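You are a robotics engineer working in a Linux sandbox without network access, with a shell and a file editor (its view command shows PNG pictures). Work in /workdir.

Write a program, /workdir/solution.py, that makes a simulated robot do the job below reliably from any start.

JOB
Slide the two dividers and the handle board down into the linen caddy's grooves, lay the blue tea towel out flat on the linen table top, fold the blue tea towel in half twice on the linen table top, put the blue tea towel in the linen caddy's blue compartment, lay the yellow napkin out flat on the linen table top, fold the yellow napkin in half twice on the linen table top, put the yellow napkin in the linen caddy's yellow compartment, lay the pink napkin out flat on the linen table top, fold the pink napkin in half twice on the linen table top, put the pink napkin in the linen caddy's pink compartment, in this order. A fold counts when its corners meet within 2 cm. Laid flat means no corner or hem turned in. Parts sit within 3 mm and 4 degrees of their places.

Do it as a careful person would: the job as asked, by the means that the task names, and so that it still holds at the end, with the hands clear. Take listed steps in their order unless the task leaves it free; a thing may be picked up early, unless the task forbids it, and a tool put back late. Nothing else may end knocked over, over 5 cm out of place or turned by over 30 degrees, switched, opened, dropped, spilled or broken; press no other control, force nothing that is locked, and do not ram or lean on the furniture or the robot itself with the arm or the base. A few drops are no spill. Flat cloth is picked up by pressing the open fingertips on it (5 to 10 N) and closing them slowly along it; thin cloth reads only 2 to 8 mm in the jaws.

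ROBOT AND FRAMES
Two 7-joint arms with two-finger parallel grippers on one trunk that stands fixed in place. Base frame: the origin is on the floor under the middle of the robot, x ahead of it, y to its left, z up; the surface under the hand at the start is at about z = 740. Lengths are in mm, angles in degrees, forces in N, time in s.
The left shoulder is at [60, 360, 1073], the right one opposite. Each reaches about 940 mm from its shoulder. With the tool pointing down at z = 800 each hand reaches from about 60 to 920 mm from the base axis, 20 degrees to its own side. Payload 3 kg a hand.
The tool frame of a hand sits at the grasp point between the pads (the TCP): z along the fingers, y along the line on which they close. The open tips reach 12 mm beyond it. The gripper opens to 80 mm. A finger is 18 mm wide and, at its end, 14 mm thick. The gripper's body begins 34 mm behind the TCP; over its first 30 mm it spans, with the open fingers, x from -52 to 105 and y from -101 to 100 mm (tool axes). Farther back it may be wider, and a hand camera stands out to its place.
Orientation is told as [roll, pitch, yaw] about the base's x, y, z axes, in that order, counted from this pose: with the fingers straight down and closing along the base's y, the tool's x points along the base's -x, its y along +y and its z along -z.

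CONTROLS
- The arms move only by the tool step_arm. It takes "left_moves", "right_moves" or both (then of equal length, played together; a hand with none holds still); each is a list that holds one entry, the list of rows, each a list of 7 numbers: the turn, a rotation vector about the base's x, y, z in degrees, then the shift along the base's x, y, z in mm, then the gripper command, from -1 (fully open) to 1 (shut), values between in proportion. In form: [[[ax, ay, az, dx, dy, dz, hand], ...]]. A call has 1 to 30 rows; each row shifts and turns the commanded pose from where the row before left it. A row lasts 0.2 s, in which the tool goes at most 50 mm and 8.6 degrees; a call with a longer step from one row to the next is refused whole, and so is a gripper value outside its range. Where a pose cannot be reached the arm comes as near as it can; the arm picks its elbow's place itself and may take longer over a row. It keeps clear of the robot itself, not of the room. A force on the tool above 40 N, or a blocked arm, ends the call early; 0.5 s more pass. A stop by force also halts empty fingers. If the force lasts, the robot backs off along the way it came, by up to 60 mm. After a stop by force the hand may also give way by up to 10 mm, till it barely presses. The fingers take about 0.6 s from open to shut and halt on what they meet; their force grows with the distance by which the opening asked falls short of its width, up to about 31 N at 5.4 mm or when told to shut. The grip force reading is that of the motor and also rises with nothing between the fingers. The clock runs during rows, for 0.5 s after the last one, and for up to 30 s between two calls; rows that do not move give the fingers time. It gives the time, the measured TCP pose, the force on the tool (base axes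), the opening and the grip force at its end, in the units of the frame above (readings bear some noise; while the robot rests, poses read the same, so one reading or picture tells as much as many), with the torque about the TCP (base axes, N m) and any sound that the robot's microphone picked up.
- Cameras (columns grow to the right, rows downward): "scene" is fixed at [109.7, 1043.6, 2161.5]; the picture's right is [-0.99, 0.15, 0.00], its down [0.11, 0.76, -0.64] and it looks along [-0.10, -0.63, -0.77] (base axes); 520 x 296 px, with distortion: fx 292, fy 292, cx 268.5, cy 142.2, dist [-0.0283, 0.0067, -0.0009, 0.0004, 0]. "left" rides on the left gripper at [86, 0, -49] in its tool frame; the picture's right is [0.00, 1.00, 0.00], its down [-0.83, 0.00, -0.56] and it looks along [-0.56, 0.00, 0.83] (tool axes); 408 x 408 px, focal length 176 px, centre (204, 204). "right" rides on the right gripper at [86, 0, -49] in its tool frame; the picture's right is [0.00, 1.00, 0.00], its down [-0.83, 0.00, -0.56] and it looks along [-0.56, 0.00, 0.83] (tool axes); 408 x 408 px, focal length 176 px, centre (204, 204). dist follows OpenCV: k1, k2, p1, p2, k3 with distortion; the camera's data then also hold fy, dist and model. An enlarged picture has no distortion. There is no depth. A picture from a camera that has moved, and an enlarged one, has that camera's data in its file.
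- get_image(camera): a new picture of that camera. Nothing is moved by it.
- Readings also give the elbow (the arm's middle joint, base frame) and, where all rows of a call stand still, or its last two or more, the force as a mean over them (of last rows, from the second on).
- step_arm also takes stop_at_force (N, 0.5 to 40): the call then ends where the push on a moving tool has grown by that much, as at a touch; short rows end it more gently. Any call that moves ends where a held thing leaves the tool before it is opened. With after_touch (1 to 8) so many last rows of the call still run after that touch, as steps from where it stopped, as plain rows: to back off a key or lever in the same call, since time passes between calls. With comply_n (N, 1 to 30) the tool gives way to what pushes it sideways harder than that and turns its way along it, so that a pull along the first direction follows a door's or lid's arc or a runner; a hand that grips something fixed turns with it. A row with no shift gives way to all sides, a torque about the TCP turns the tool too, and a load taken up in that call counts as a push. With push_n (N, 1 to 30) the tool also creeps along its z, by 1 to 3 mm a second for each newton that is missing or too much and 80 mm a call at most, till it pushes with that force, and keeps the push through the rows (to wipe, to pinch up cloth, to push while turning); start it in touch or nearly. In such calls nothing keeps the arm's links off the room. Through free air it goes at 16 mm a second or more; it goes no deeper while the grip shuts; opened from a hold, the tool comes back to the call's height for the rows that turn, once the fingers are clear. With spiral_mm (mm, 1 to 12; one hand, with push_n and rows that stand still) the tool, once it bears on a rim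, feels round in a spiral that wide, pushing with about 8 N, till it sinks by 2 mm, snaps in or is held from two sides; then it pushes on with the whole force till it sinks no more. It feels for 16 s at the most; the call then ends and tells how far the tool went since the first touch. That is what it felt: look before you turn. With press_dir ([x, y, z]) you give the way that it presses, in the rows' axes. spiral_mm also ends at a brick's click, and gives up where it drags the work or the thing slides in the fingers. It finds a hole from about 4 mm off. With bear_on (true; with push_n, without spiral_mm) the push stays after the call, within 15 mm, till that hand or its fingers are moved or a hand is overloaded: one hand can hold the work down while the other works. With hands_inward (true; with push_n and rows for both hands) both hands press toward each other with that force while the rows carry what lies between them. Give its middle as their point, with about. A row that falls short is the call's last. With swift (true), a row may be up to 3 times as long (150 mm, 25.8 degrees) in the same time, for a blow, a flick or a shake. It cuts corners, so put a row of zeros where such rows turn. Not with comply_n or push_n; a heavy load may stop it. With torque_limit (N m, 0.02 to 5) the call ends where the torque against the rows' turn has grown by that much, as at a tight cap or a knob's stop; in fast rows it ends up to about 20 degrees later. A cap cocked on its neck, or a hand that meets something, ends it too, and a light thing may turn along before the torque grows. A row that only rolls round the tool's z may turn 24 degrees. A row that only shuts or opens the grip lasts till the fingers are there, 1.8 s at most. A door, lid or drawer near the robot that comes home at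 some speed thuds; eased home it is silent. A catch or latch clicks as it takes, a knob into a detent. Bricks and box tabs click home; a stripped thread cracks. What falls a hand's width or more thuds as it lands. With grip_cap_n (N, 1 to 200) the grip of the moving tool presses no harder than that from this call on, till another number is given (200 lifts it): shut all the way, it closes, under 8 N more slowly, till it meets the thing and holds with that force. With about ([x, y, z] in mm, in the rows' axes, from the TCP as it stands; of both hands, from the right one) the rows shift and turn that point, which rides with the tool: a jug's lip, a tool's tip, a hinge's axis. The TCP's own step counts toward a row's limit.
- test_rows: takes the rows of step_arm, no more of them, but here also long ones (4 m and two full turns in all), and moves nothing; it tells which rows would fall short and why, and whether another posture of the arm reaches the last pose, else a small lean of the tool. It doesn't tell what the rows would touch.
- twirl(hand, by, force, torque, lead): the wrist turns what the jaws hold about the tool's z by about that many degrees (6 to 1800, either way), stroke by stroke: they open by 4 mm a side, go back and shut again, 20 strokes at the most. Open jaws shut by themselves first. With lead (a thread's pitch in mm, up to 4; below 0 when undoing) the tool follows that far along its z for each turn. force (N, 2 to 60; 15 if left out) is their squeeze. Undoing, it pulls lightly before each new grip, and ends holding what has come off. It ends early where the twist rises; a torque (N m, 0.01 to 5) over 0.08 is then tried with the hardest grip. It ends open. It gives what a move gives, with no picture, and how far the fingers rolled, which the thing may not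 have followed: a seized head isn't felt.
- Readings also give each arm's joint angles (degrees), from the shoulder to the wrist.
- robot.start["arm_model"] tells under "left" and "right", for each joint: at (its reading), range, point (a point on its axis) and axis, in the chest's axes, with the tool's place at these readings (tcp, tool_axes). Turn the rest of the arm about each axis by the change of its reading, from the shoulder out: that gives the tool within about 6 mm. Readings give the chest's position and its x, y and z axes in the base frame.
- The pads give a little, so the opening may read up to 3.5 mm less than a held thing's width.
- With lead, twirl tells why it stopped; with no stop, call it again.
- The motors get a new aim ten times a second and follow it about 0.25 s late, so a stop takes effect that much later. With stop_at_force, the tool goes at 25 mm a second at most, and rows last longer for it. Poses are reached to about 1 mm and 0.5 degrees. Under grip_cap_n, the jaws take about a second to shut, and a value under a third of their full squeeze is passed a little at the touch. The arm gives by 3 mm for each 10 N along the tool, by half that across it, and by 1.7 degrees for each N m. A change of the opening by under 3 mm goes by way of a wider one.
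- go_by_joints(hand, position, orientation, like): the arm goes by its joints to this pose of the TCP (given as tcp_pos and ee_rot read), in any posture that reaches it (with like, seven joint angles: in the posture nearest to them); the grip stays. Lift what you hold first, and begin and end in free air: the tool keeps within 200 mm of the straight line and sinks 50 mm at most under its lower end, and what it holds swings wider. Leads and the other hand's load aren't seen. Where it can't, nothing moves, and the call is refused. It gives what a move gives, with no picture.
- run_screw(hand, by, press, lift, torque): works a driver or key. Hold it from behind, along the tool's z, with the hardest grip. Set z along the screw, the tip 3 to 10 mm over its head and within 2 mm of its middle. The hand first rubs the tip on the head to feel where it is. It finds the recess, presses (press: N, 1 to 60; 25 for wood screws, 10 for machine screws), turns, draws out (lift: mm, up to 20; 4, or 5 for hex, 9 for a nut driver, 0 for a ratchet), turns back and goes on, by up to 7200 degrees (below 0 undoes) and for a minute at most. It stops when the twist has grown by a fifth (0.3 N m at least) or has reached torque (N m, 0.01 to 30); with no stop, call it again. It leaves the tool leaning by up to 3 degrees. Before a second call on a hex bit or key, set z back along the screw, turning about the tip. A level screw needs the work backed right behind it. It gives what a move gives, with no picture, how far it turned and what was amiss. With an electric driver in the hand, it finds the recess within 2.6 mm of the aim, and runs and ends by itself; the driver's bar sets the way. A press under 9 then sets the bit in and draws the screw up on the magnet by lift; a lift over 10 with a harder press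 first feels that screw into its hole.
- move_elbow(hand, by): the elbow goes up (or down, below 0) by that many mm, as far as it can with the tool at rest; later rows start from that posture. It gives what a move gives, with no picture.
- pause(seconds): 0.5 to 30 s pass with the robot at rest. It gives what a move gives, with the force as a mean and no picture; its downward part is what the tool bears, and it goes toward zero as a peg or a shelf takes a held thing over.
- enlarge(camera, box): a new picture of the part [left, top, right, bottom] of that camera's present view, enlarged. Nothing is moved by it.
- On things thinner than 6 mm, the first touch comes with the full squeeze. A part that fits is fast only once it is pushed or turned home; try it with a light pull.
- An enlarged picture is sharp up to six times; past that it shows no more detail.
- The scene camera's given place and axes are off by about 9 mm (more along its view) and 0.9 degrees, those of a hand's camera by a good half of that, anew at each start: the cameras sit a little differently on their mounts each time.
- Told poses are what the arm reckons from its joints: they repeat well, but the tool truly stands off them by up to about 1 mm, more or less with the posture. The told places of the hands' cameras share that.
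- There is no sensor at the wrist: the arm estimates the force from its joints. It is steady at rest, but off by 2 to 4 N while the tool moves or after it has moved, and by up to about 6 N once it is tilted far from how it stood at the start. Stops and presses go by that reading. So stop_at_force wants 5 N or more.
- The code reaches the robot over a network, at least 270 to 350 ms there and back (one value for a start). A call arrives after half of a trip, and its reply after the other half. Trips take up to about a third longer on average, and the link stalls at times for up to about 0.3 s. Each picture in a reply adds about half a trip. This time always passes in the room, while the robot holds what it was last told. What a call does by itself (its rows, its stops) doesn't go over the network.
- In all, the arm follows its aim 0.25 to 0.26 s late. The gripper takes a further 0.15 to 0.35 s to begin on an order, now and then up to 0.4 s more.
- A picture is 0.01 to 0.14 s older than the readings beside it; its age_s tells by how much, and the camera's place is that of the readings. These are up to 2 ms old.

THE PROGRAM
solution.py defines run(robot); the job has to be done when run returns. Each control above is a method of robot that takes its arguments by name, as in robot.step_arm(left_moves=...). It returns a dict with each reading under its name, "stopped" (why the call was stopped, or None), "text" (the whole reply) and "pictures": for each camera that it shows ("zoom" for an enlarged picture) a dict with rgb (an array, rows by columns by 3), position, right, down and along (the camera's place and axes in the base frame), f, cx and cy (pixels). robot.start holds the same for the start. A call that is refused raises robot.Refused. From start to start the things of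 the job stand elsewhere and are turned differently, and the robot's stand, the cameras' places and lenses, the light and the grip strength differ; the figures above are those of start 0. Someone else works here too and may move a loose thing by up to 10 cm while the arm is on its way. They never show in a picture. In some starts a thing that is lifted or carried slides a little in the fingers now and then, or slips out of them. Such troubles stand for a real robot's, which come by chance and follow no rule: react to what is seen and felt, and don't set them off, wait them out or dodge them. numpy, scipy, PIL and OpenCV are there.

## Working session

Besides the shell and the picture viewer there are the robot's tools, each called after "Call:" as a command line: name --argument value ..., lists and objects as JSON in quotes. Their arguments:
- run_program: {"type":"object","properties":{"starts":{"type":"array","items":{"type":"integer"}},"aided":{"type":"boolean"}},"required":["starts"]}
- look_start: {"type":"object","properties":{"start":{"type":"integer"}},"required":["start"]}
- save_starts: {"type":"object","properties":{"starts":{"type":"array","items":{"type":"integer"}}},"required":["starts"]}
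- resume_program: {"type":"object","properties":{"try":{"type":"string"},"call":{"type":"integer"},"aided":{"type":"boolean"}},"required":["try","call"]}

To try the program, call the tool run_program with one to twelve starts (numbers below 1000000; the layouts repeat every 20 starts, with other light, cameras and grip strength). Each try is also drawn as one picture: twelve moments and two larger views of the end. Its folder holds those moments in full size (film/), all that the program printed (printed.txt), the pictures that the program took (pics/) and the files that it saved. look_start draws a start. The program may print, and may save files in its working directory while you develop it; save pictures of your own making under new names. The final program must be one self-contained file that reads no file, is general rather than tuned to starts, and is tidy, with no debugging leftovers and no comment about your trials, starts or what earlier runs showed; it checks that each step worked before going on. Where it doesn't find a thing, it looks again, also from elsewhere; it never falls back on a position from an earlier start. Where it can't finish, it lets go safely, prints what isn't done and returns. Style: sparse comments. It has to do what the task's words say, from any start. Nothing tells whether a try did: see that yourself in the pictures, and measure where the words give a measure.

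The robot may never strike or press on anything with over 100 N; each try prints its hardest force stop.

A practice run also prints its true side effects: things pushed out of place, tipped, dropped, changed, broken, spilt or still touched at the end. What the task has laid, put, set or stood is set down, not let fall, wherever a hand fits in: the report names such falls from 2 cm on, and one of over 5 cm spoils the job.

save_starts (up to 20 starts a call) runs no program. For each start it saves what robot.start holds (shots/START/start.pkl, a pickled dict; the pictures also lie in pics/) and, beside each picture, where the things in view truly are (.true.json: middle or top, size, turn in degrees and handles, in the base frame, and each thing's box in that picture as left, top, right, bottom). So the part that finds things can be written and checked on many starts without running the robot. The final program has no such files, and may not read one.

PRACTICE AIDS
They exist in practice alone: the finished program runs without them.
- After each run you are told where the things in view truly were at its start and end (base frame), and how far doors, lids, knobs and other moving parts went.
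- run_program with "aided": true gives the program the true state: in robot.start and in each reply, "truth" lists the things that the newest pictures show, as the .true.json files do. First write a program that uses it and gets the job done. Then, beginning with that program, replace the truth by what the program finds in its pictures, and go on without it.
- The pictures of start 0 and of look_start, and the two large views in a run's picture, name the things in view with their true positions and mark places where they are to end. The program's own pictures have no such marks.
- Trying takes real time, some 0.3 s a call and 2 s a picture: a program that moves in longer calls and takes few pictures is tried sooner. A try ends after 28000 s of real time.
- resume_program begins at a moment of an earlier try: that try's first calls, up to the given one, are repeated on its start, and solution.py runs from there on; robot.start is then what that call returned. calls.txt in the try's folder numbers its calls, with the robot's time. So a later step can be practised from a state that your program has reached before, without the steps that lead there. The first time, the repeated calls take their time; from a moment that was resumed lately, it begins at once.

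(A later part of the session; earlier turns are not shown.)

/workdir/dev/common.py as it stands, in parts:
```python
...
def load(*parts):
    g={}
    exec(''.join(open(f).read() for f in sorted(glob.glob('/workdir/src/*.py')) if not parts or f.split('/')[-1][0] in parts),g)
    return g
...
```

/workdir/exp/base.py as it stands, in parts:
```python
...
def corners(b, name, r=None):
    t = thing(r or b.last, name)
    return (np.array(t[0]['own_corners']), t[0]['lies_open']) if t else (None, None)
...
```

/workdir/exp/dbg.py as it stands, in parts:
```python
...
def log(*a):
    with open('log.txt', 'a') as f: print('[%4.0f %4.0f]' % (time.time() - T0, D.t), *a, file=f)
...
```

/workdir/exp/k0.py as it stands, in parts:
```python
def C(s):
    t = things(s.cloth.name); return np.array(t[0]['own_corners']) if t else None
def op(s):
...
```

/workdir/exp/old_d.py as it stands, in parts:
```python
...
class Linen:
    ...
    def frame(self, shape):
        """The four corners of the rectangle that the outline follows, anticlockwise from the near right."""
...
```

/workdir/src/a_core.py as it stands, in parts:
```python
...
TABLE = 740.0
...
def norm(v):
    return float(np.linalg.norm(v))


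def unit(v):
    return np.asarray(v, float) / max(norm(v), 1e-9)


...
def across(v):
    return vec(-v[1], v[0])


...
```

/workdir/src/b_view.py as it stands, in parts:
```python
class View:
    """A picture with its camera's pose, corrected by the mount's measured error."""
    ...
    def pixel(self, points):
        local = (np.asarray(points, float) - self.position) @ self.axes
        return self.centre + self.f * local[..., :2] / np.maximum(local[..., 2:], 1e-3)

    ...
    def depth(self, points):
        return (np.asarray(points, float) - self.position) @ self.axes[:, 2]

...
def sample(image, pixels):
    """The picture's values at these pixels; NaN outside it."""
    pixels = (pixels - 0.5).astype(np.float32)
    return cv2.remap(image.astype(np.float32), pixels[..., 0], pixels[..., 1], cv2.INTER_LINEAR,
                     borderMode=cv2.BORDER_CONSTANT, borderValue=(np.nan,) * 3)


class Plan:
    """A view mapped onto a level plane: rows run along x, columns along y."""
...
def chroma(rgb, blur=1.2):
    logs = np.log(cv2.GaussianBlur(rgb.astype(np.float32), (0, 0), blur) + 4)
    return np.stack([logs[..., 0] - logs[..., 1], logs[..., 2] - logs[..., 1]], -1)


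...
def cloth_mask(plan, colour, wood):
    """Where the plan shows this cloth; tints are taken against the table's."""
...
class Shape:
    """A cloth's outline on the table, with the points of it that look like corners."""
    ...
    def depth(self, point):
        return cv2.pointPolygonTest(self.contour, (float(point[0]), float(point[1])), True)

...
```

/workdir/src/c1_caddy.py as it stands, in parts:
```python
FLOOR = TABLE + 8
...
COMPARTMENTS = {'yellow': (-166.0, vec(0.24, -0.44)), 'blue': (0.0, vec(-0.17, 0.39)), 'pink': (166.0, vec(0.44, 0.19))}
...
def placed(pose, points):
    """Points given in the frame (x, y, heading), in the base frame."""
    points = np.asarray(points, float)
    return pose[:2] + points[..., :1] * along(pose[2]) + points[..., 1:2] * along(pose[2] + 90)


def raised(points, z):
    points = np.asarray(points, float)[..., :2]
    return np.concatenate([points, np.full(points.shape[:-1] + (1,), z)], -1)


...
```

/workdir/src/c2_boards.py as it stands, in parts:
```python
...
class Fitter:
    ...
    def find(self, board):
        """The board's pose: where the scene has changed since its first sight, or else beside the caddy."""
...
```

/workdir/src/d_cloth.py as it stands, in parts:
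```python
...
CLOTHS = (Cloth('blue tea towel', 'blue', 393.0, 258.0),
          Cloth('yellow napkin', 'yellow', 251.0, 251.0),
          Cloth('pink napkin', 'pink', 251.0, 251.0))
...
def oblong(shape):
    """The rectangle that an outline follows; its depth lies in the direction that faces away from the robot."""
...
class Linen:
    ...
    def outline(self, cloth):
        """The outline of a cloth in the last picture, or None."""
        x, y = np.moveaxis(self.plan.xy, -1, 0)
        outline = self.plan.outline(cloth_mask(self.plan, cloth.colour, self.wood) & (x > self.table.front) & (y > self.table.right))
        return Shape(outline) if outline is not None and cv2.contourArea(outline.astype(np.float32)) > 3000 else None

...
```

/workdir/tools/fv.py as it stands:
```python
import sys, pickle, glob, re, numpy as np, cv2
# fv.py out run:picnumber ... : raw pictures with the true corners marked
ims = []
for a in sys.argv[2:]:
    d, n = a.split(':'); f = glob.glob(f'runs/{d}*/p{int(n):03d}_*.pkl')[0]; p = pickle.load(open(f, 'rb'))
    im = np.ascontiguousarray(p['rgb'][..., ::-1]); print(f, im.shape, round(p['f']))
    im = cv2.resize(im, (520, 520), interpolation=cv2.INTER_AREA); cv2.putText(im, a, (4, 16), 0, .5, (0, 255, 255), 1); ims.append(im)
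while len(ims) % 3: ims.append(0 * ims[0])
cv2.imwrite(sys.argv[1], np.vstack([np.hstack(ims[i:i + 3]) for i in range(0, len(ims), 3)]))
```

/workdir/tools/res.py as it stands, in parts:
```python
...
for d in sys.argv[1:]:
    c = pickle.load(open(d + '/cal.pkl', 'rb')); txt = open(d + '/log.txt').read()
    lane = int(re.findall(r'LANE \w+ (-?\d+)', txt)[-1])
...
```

View /workdir/view/a.png

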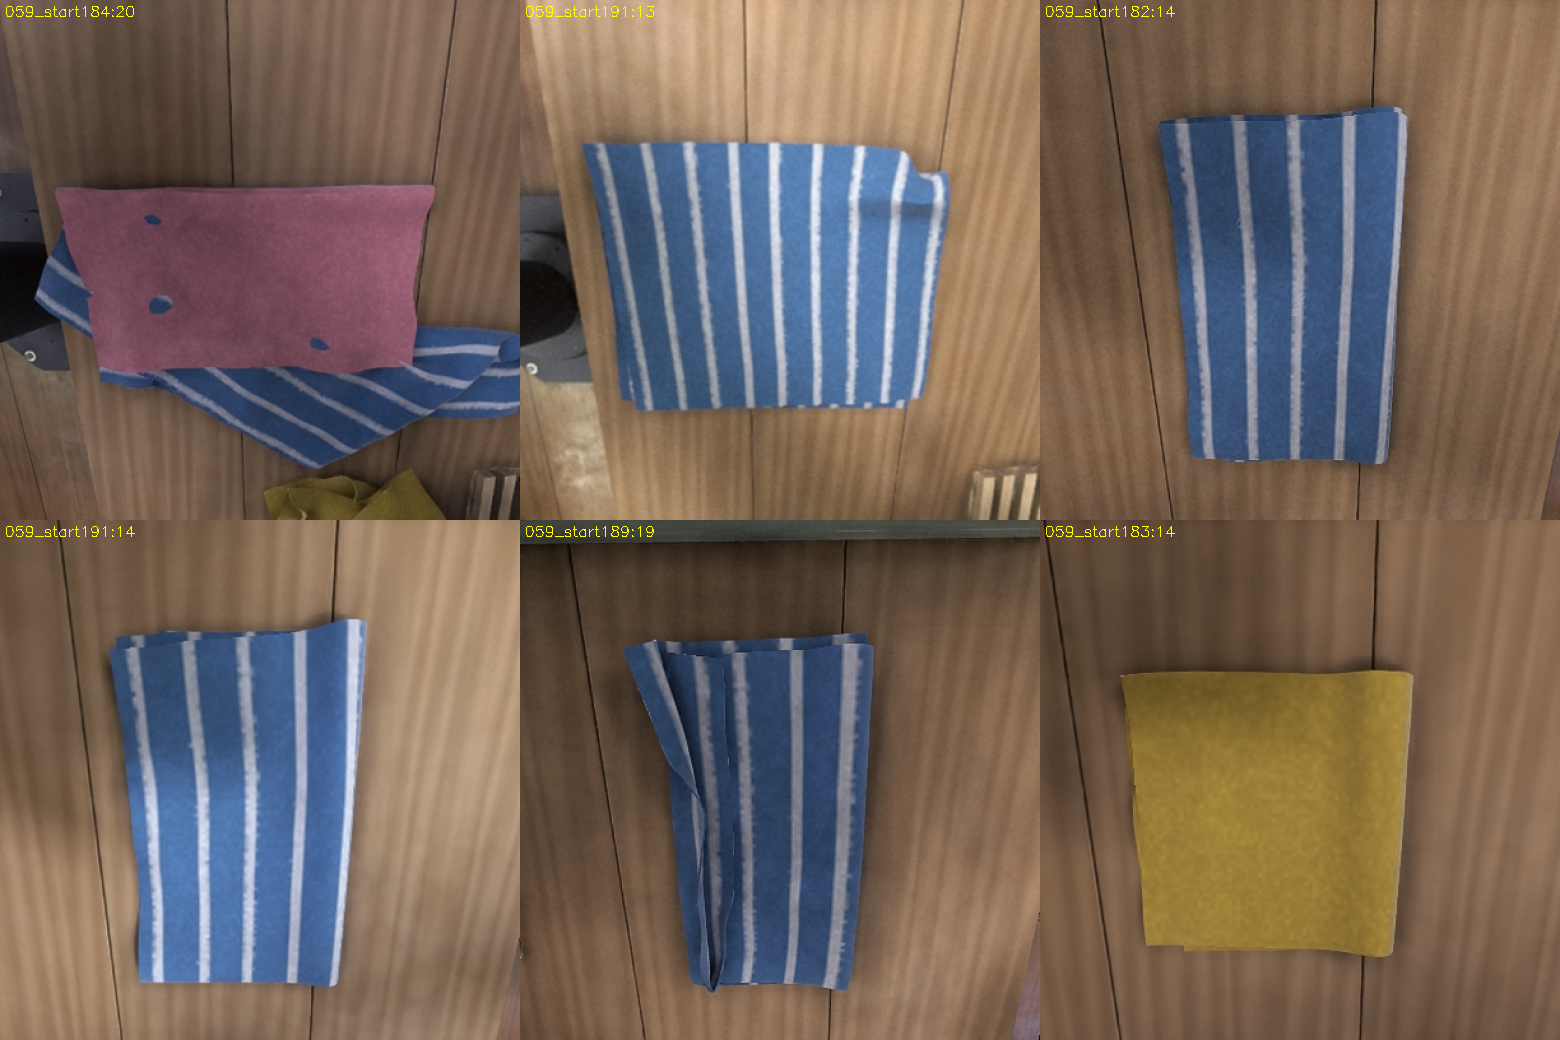

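```bash
cd /workdir
cat > tools/seq.py <<'E'
import sys, glob, re
# seq.py RUN: the sequence of moves and covers of each try
for d in sorted(glob.glob(f'runs/{sys.argv[1]}_*')):
    out = []
    for l in open(d + '/log.txt'):
        m = re.match(r'\[ *\d+ +(\d+)\] (.*)', l)
        if not m: continue
        t, s = m.groups(); w = s.split()
        if w[0] == 'layout': out.append('L' + w[1])
        elif w[0] == 'LANE': out.append(f'\n  {w[1]}@{t}')
        elif w[0] == 'look': out.append('%d' % (100 * float(w[4])))
        elif w[0] == 'grasp' and w[-1] == 'OK': out.append('W' if 'whole' in w else 'e' if 'edge' in w else 'c')
        elif w[0] in ('trail', 'spread', 'smooth', 'turn_out', 'put_down', 'shove'): out.append({'trail': 'TR', 'spread': 'sp', 'smooth': 'sm', 'turn_out': 'to', 'put_down': 'PD', 'shove': 'shove'}[w[0]])
        elif w[0] == 'pinch' and w[1] == 'False': out.append('miss')
        elif w[0] == 'clasp' and w[1] == 'False': out.append('noclasp')
        elif w[0] == 'NO': out.append('notouch')
        elif w[0] == 'STOP': out.append('!')
        elif w[0] in ('FLAT', 'FAILED', 'END'): out.append(f'{w[0]}@{t}')
        elif w[0] in ('FOLD', 'STOW'): out.append(f'{w[0]}{"+" if w[1] == "True" else "-"}@{t}')
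    print(d[-3:], ' '.join(out))
E
python3 tools/seq.py 059; python3 tools/seq.py 040
```

```text
180 L0 
  yellow@87 33 TR 39 e sp 68 W sm 102 FLAT@225 52 FOLD+@264 28 FOLD+@318 STOW+@377 END@377
181 L1 
  yellow@80 35 TR 28 TR 43 c sp 46 c sp 34 W sm ! FAILED@288 END@288
182 L2 
  blue@68 41 c sp 66 e sp 92 W sm 92 W sm 100 FLAT@266 52 FOLD+@310 27 FOLD+@364 STOW+@428 END@428
183 L3 
  yellow@86 34 TR 42 c sp 50 W sm 94 e sp 92 W sm 104 FLAT@310 53 FOLD+@352 27 FOLD+@397 STOW+@456 END@456
184 L4 
  pink@102 24 TR ! 36 TR 41 c sp 28 TR 23 c sp 35 c ! sp 38 c sp 43 e sp 57 c miss 56 c sp 89 W sm 102 FLAT@520 ! 53 FOLD+@559 FAILED@606 END@606
185 L5 
  blue@66 41 c sp 73 W sm 97 W sm 100 FLAT@203 52 FOLD+@249 27 FOLD+@311 STOW+@370 END@370
187 L7 
  pink@106 28 TR 38 TR 39 c sp 40 c miss 42 c sp 42 c ! sp 40 c miss 40 c miss 42 c sp 78 W sm 87 W sm 103 FLAT@535 FAILED@575 END@575
189 L9 
  blue@65 41 c sp 46 e sp 77 e sp 85 W ! ! sm 97 e sp 90 W notouch 90 W sm 100 FLAT@390 51 FOLD+@453 24 FOLD+@518 STOW+@581 END@581
190 L10 ! 
  pink@106 37 TR ! 31 c sp 25 c ! sp 51 W sm ! FAILED@314 END@314
191 L11 
  blue@66 41 c sp 66 e sp 92 W sm 92 W sm 100 FLAT@261 51 FOLD+@309 27 FOLD+@362 STOW+@424 END@424
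193 L13 
  yellow@85 32 TR 30 e sp 47 c sp 48 c sp 39 c sp 57 W sm 91 W sm 101 W sm 101 W sm 101 W sm 102 W sm FAILED@562 END@562
195 L15 ! 
  pink@102 41 TR miss 43 TR miss 43 TR miss 45 TR miss 45 TR 34 c sp 39 c ! sp 87 W sm 101 W sm 102 W sm 102 W sm 102 W sm FAILED@602 END@602
160 L0 ! 
  blue@72 40 c ! sp 49 e sp 49 e sp 56 c miss 56 c sp 86 W sm 100 FLAT@324 51 FOLD-@364 26 FOLD-@409 STOW+@451 END@451
161 L1 
  blue@64 40 c ! sp 71 W sm 98 FLAT@146 49 FOLD-@188 PD ! 18 c sp 35 c miss 35 c miss 35 c sp 52 e sp 90 W sm 91 W sm FAILED@510 END@510
162 L2 
  blue@66 41 c sp 78 W sm 99 W sm 100 FLAT@204 50 FOLD-@242 26 FOLD-@287 STOW+@327 END@327
164 L4 
  blue@68 41 c ! sp 66 e sp 91 W sm ! 67 W sm 91 W sm 89 W sm 100 FLAT@346 51 FOLD-@386 ! 25 FOLD-@430 ! STOW+@478 END@478
165 L5 
  blue@68 41 c sp 71 W sm 99 FLAT@167 50 FOLD-@205 26 FOLD-@247 STOW+@290 END@290
169 L9 
  blue@63 40 e sp 52 e sp 59 e sp 49 c sp 53 e sp 76 W notouch 76 W notouch 76 W notouch 76 e miss 77 e ! ! ! miss 77 e notouch 77 e notouch 78 TR FAILED@497 END@497
170 L10 ! ! 
  blue@63 41 c sp ! 52 c sp 52 c ! sp 48 e sp 84 W sm 100 FLAT@298 50 FOLD-@334 27 FOLD-@378 STOW+@420 END@420
173 L13 ! 
  blue@64 41 c sp 79 W sm 99 FLAT@147 50 FOLD-@180 PD 17 c sp 43 e sp 56 c sp 84 e sp 91 W sm 92 W sm FAILED@502 END@502
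```

```bash
cd /workdir; cat > tools/feat.py <<'E'
import sys, glob, re, pickle
exec(''.join(open(f).read() for f in sorted(glob.glob('/workdir/src/*.py'))))
np.set_printoptions(precision=0, suppress=True, linewidth=200)
def spans_(shape, frame, corner):
    near = shape.points[np.linalg.norm(shape.points - frame.corners[corner], axis=1) < 45]
    opposite = frame.corners[corner - 2]
    out = [np.abs((near - opposite) @ across(unit(frame.corners[corner - k] - opposite))).max() for k in (1, 3)]
    return np.array(out[::-1] if corner % 2 == 0 else out)
for d in sorted(sum((glob.glob(f'runs/{r}_*') for r in sys.argv[1:]), [])):
    cal = pickle.load(open(d + '/cal.pkl', 'rb'))
    for l in open(d + '/log.txt'):
        w = l[l.find(']') + 1:].split()
        if w and w[0] == 'look': n, col = int(w[1]), w[2]
        if w and w[0] in ('FLAT', 'FOLD'):
            p = pickle.load(open(glob.glob(f'{d}/p{n:03d}_*.pkl')[0], 'rb')); h = p['hand']; cloth = [c for c in CLOTHS if c.colour == col][0]
            C = np.array([t for t in p['truth'] if t['name'] == cloth.name][0]['own_corners'])
            mid = np.array(re.search(r'mid \[([^\]]*)\]', l).group(1).split(), float)
            plan = Plan(View(p, cal['mount'][h]), mid - (175, 240), mid + (175, 240), TABLE + 2)
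            s = Shape(plan.outline(cloth_mask(plan, col, cal['wood'][h]) & (plan.xy[..., 0] > cal['front']))); o = oblong(s)
            print(d[5:8], d[-3:], col[0], w[0], f'{o.depth:.0f} {o.width:.0f} a {s.area / 100:.0f}', spans_(s, o, 0), spans_(s, o, 1), np.round([s.depth(c) for c in o.corners]), l[l.find('true'):].strip().replace(', ', ','))
E
python3 tools/feat.py 058 059 062
```

```text
058 164 b FOLD 262 202 a 529 [263. 203.] [262. 203.] [-4. -7. -1. -1.] true [4,256,9,254,260,250] [[-129,-97,1],[-125,-95,1],[131,-96,1],[125,-101,3]]
058 164 b FOLD 132 201 a 266 [134. 203.] [134. 201.] [-5. -4. -2. -3.] true [14,17,5,5,8,15] [[63,-98,8],[49,-95,6],[65,-95,1],[63,-99,3]]
059 180 y FLAT 255 250 a 640 [255. 255.] [257. 252.] [-3. -2. -0. -3.] true [256,252,252,250,356,359] [[128,126,1],[-128,128,1],[-125,-124,1],[127,-124,2]]
059 180 y FOLD 257 127 a 329 [257. 130.] [256. 127.] [-1. -3.  1. -1.] true [257,7,251,6,253,255] [[127,-55,1],[-130,-57,2],[-126,-63,2],[125,-60,3]]
059 180 y FOLD 143 130 a 185 [143. 133.] [143. 129.] [-4. -3. -3. -6.] true [25,8,31,4,31,24] [[40,-58,1],[64,-63,2],[71,-60,1],[40,-62,2]]
059 182 b FLAT 258 391 a 1011 [257. 391.] [260. 393.] [-3. -3. -1. -1.] true [391,255,392,257,468,467] [[-130,195,2],[-123,-196,2],[132,-194,1],[127,198,3]]
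059 182 b FOLD 261 203 a 529 [261. 203.] [260. 203.] [-3. -5.  0. -1.] true [6,254,3,256,258,252] [[-130,-97,1],[-126,-100,5],[128,-97,3],[126,-96,1]]
059 182 b FOLD 136 202 a 275 [135. 206.] [135. 201.] [-3. -1. -2. -2.] true [6,18,3,19,17,19] [[68,-95,7],[69,-97,1],[51,-95,3],[50,-93,1]]
059 183 y FLAT 257 254 a 652 [258. 257.] [256. 255.] [-4. -2. -4. -3.] true [255,253,249,255,361,354] [[129,-128,1],[125,127,1],[-128,127,3],[-126,-123,3]]
059 183 y FOLD 258 129 a 333 [257. 130.] [257. 131.] [-5. -1. -2.  0.] true [3,254,4,252,255,251] [[127,-63,2],[126,-60,1],[-128,-61,1],[-125,-60,4]]
059 183 y FOLD 132 130 a 172 [132. 132.] [132. 131.] [-2. -2. -3. -1.] true [2,19,9,17,18,18] [[49,-61,2],[48,-59,1],[65,-60,10],[66,-60,1]]
059 184 p FLAT 254 253 a 644 [255. 255.] [256. 256.] [-2.  1. -1. -4.] true [249,254,251,253,352,360] [[-127,125,1],[-130,-124,1],[124,-123,13],[126,128,1]]
059 184 p FOLD 257 131 a 336 [256. 133.] [256. 134.] [-2. -4.  0. -2.] true [16,251,30,246,252,246] [[-128,-43,1],[-127,-59,2],[122,-65,18],[118,-39,2]]
059 185 b FLAT 259 393 a 1018 [258. 397.] [261. 393.] [-4. -3. -2. -5.] true [391,252,391,254,468,463] [[132,194,2],[126,-197,1],[-126,-197,5],[-122,194,1]]
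059 185 b FOLD 261 201 a 525 [263. 202.] [262. 202.] [-2. -7. -0. -2.] true [6,252,7,252,257,247] [[129,-95,1],[124,-99,2],[-128,-94,6],[-123,-93,1]]
059 185 b FOLD 134 204 a 273 [134. 203.] [136. 205.] [-4. -2. -8. -1.] true [2,7,9,11,8,9] [[58,-91,1],[57,-93,2],[62,-97,5],[54,-99,8]]
059 187 p FLAT 258 252 a 646 [258. 252.] [259. 253.] [-5. -5. -5. -6.] true [248,246,253,248,354,349] [[-123,126,2],[125,122,11],[128,-124,1],[-125,-122,1]]
059 189 b FLAT 257 394 a 1011 [258. 392.] [257. 395.] [-3. -5. -2. -1.] true [383,254,395,254,462,467] [[-130,189,18],[-126,-194,3],[128,-194,4],[123,201,1]]
059 189 b FOLD 259 201 a 521 [259. 200.] [258. 201.] [-2. -2.  0. -1.] true [8,255,7,256,258,253] [[-131,-90,1],[-128,-96,6],[127,-97,5],[125,-92,1]]
059 189 b FOLD 120 203 a 246 [122. 207.] [136. 201.] [-6.  0. -1. -4.] true [49,30,6,28,29,31] [[22,-89,10],[69,-90,25],[49,-96,3],[49,-90,1]]
059 191 b FLAT 258 393 a 1012 [256. 393.] [258. 394.] [-3. -3. -2. -1.] true [391,255,393,258,467,470] [[-129,197,4],[-126,-194,2],[129,-193,1],[129,200,1]]
059 191 b FOLD 264 199 a 522 [270. 203.] [268. 198.] [ -9. -10. -15.  -2.] true [15,255,16,256,268,243] [[-136,-92,1],[-123,-100,3],[132,-88,1],[120,-99,1]]
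059 191 b FOLD 136 202 a 277 [136. 207.] [139. 202.] [-1. -3. -1. -2.] true [8,13,16,28,15,23] [[70,-91,5],[67,-97,1],[56,-90,1],[44,-100,1]]
062 195 p FLAT 257 253 a 648 [257. 254.] [257. 252.] [-2. -3. -6. -4.] true [250,247,249,253,357,349] [[132,-123,7],[121,126,1],[-126,124,4],[-121,-125,6]]
062 195 p FOLD 258 129 a 335 [259. 130.] [259. 131.] [-4. -5. -0. -1.] true [18,246,6,241,244,243] [[113,-57,31],[115,-42,22],[-129,-64,1],[-127,-64,7]]
062 195 p FOLD 148 132 a 193 [148. 132.] [150. 133.] [-4. -7. -6. -2.] true [3,30,23,37,28,39] [[43,-59,2],[41,-61,1],[66,-62,18],[80,-57,1]]
```

```bash
cd /workdir; sed -n 38,135p runs/059_start185/calls.txt | cut -c1-110 | awk '{printf "%s\n", $0}' | sed 's/  */ /g' | paste -sd'|' | cut -c1-7000
```

```text
38 94.8 s test_rows|39 100.1 s step_arm|40 101.7 s step_arm|41 103.3 s step_arm|42 105.1 s step_arm|43 108.3 s step_arm|44 108.6 s enlarge|45 109.2 s test_rows|46 112.7 s step_arm|47 114.7 s step_arm|48 116.8 s step_arm|49 118.4 s step_arm|50 120.0 s step_arm|51 121.7 s step_arm|52 124.1 s step_arm|53 125.7 s step_arm|54 129.9 s step_arm|55 131.8 s step_arm|56 136.4 s step_arm|57 139.0 s step_arm|58 141.0 s step_arm|59 143.4 s step_arm|60 144.8 s step_arm|61 146.8 s step_arm|62 148.4 s step_arm|63 150.8 s step_arm|64 152.3 s step_arm|65 155.8 s step_arm|66 156.2 s enlarge|67 156.8 s test_rows|68 160.6 s step_arm|69 162.6 s step_arm|70 164.6 s step_arm|71 166.2 s step_arm|72 169.8 s step_arm|73 175.9 s step_arm|74 179.1 s step_arm|75 180.7 s step_arm|76 185.3 s step_arm|77 188.2 s step_arm|78 189.4 s step_arm|79 191.5 s step_arm|80 192.9 s step_arm|81 194.9 s step_arm|82 196.5 s step_arm|83 199.0 s step_arm|84 200.4 s step_arm|85 203.2 s step_arm|86 203.6 s enlarge|87 207.4 s step_arm|88 210.9 s go_by_joints|89 211.3 s test_rows|90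 213.7 s step_arm|91 215.0 s step_arm|92 217.0 s step_arm|93 218.6 s step_arm|94 222.7 s step_arm|95 228.7 s step_arm|96 232.9 s step_arm|97 239.1 s step_arm|98 240.7 s step_arm|99 242.4 s step_arm|100 243.7 s step_arm|101 245.3 s step_arm|102 249.4 s step_arm|103 249.8 s enlarge|104 253.1 s step_arm|105 258.7 s go_by_joints|106 259.0 s test_rows|107 262.2 s step_arm|108 262.6 s test_rows|109 263.6 s step_arm|110 264.8 s step_arm|111 266.8 s step_arm|112 268.5 s step_arm|113 271.7 s step_arm|114 273.1 s step_arm|115 277.1 s step_arm|116 277.4 s test_rows|117 280.0 s step_arm|118 285.2 s step_arm|119 289.5 s step_arm|120 295.8 s step_arm|121 302.9 s step_arm|122 305.0 s step_arm|123 306.6 s step_arm|124 307.8 s step_arm|125 311.1 s step_arm|126 311.4 s enlarge|127 314.2 s step_arm|128 314.6 s get_image|129 315.1 s test_rows|130 317.5 s step_arm|131 317.9 s test_rows|132 321.3 s step_arm|133 321.6 s test_rows|134 322.6 s step_arm|135 323.9 s step_arm
```

```bash
cd /workdir; python3 tools/fv.py view/a.png $(for s in 180 182 183 185 189 191; do f=$(ls runs/059_start$s/p*_stowed.pkl); echo 059_start$s:$(basename $f | cut -c2-4); done) > /dev/null
```

```text
(no output)
```

View /workdir/view/a.png

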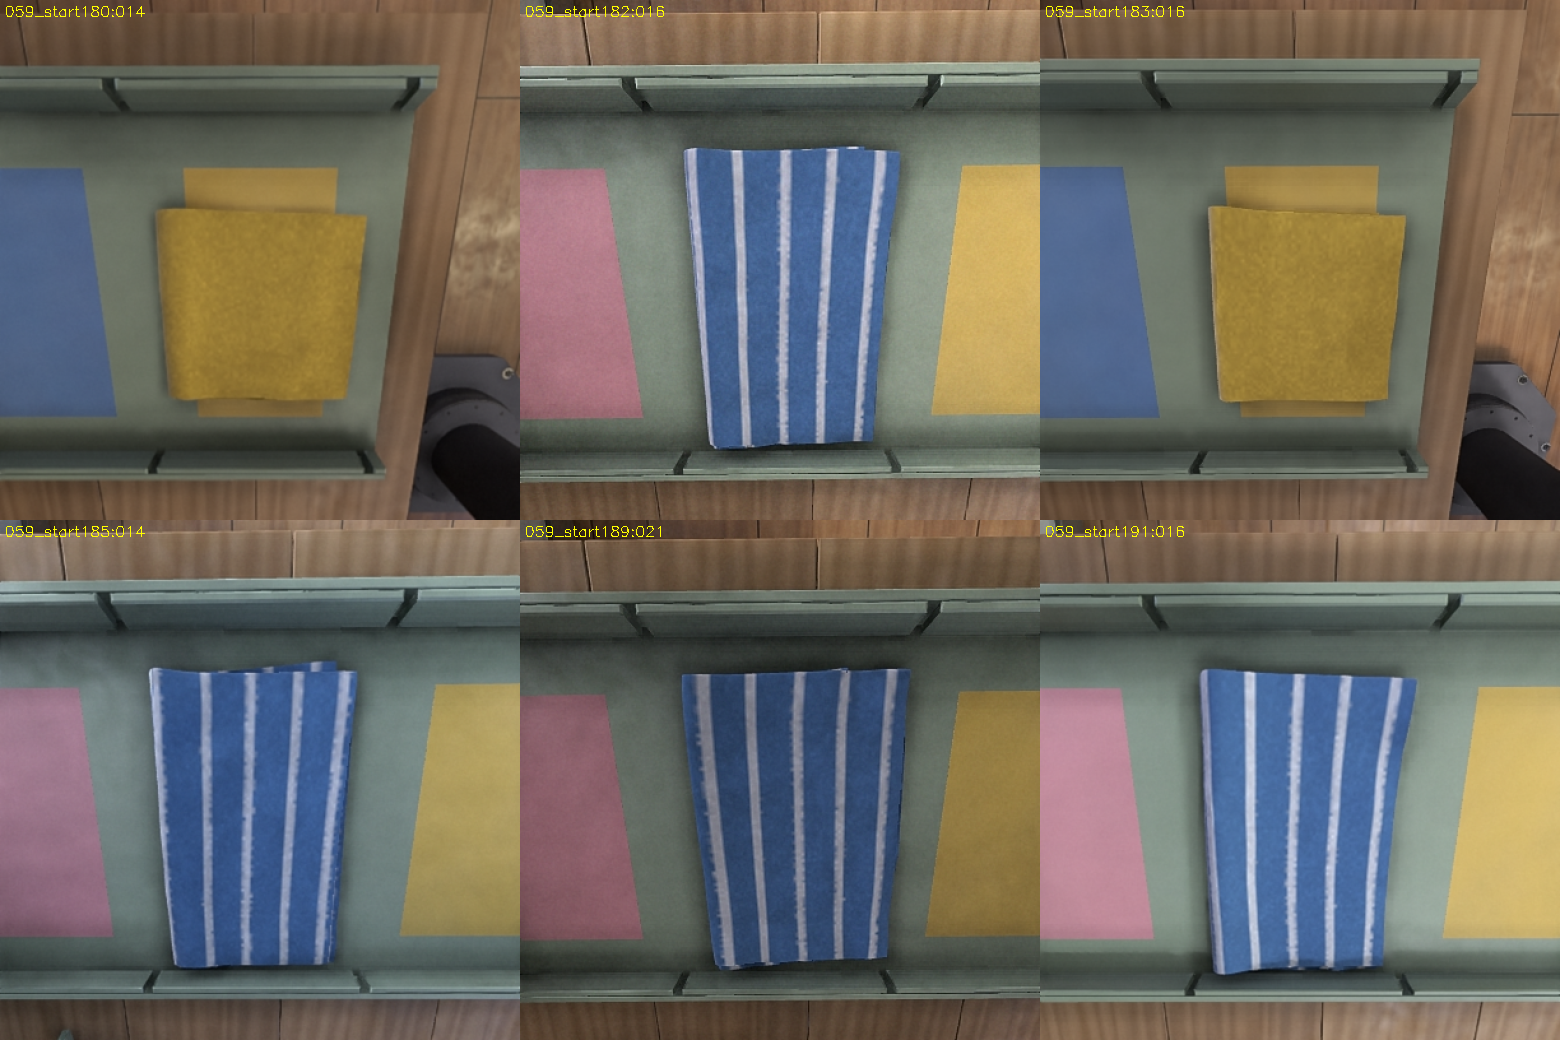

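```bash
cd /workdir; cat > /tmp/lv.py <<'E'
import sys, glob, re, pickle
exec(''.join(open(f).read() for f in sorted(glob.glob('/workdir/src/*.py'))))
np.set_printoptions(precision=2, suppress=True, linewidth=200)
for f in sorted(glob.glob('runs/0[456]*/p*_stowed.pkl')):
    d = f.rsplit('/', 1)[0]
    try: cal = pickle.load(open(d + '/cal.pkl', 'rb'))
    except Exception: continue
    p = pickle.load(open(f, 'rb')); v = View(p, cal['mount']['right']); c = cal['caddy']; wood = cal['wood']['right']
    t = chroma(v.rgb)
    def at(pts):
        px = v.pixel(raised(placed(c, pts), FLOOR + 2)); return np.nanmedian(sample(np.dstack([t, t[..., :1]]), px[None])[0], 0)[:2]
    g = lambda x0, x1, y0, y1: np.stack(np.meshgrid(np.linspace(x0, x1, 15), np.linspace(y0, y1, 15)), -1).reshape(-1, 2)
    green = at(np.r_[g(-100, -78, -90, 90), g(78, 100, -90, 90)])
    print(d[5:], 'green', green - wood, *[(k[0], at(g(x - 45, x + 45, -50, 50)) - green, round(float((at(g(x - 45, x + 45, -50, 50)) - green) @ con / (con @ con)), 2)) for k, (x, con) in COMPARTMENTS.items()])
E
python3 /tmp/lv.py 2>&1 | grep -v Warn | grep -v "return" | sed 's/array//g' | cut -c1-200
cat > /tmp/lv2.py <<'E'
import sys, glob, re, pickle
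exec(''.join(open(f).read() for f in sorted(glob.glob('/workdir/src/*.py'))))
np.set_printoptions(precision=2, suppress=True, linewidth=200)
for d, n in (('059_start184', 19), ('059_start187', 18), ('062_start195', 8)):
    cal = pickle.load(open(f'runs/{d}/cal.pkl', 'rb')); p = pickle.load(open(sorted(glob.glob(f'runs/{d}/p*_look.pkl'))[-2], 'rb')); v = View(p, cal['mount'][p['hand']])
    c = [t for t in p['truth'] if t['name'] == 'pink napkin'][0]['centre']; x, y = v.pixel(c).astype(int)
    print(d, np.median(chroma(v.rgb)[y - 15:y + 15, x - 15:x + 15], (0, 1)) - cal['wood'][p['hand']])
E
python3 /tmp/lv2.py
```

```text
040_start160 green [-0.35  0.18] ('y', ([ 0.25, -0.48], dtype=float32), 1.07) ('b', ([-0.26,  0.47], dtype=float32), 1.26) ('p', ([0.48, 0.17], dtype=float32), 1.06)
040_start162 green [-0.32  0.14] ('y', ([ 0.24, -0.46], dtype=float32), 1.05) ('b', ([-0.26,  0.47], dtype=float32), 1.26) ('p', ([0.44, 0.19], dtype=float32), 0.99)
040_start164 green [-0.32  0.16] ('y', ([ 0.24, -0.48], dtype=float32), 1.07) ('b', ([-0.28,  0.49], dtype=float32), 1.31) ('p', ([0.46, 0.2 ], dtype=float32), 1.05)
040_start165 green [-0.32  0.14] ('y', ([ 0.25, -0.48], dtype=float32), 1.07) ('b', ([-0.22,  0.44], dtype=float32), 1.16) ('p', ([0.46, 0.18], dtype=float32), 1.03)
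040_start170 green [-0.32  0.14] ('y', ([ 0.24, -0.45], dtype=float32), 1.01) ('b', ([-0.25,  0.46], dtype=float32), 1.24) ('p', ([0.43, 0.19], dtype=float32), 0.99)
041_start165 green [-0.32  0.14] ('y', ([ 0.25, -0.48], dtype=float32), 1.07) ('b', ([-0.26,  0.46], dtype=float32), 1.24) ('p', ([0.45, 0.19], dtype=float32), 1.02)
052_start164 green [-0.32  0.16] ('y', ([ 0.24, -0.47], dtype=float32), 1.06) ('b', ([-0.24,  0.45], dtype=float32), 1.19) ('p', ([0.46, 0.19], dtype=float32), 1.04)
058_start164 green [-0.31  0.16] ('y', ([ 0.25, -0.47], dtype=float32), 1.05) ('b', ([-0.26,  0.49], dtype=float32), 1.3) ('p', ([0.46, 0.2 ], dtype=float32), 1.04)
059_start180 green [-0.3   0.13] ('y', ([ 0.26, -0.67], dtype=float32), 1.43) ('b', ([-0.16,  0.42], dtype=float32), 1.06) ('p', ([nan, nan], dtype=float32), nan)
059_start182 green [-0.31  0.15] ('y', ([ 0.24, -0.45], dtype=float32), 1.02) ('b', ([-0.26,  0.47], dtype=float32), 1.26) ('p', ([0.43, 0.19], dtype=float32), 0.98)
059_start183 green [-0.3   0.12] ('y', ([ 0.26, -0.67], dtype=float32), 1.42) ('b', ([-0.16,  0.42], dtype=float32), 1.06) ('p', ([nan, nan], dtype=float32), nan)
059_start185 green [-0.31  0.14] ('y', ([ 0.24, -0.47], dtype=float32), 1.05) ('b', ([-0.28,  0.46], dtype=float32), 1.26) ('p', ([0.41, 0.17], dtype=float32), 0.92)
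059_start189 green [-0.33  0.16] ('y', ([ 0.25, -0.5 ], dtype=float32), 1.11) ('b', ([-0.27,  0.47], dtype=float32), 1.26) ('p', ([0.45, 0.18], dtype=float32), 1.01)
059_start191 green [-0.29  0.12] ('y', ([ 0.23, -0.42], dtype=float32), 0.95) ('b', ([-0.27,  0.45], dtype=float32), 1.22) ('p', ([0.41, 0.17], dtype=float32), 0.93)
059_start184 [0.23 0.38]
059_start187 [0.27 0.3 ]
062_start195 [0.24 0.33]
```

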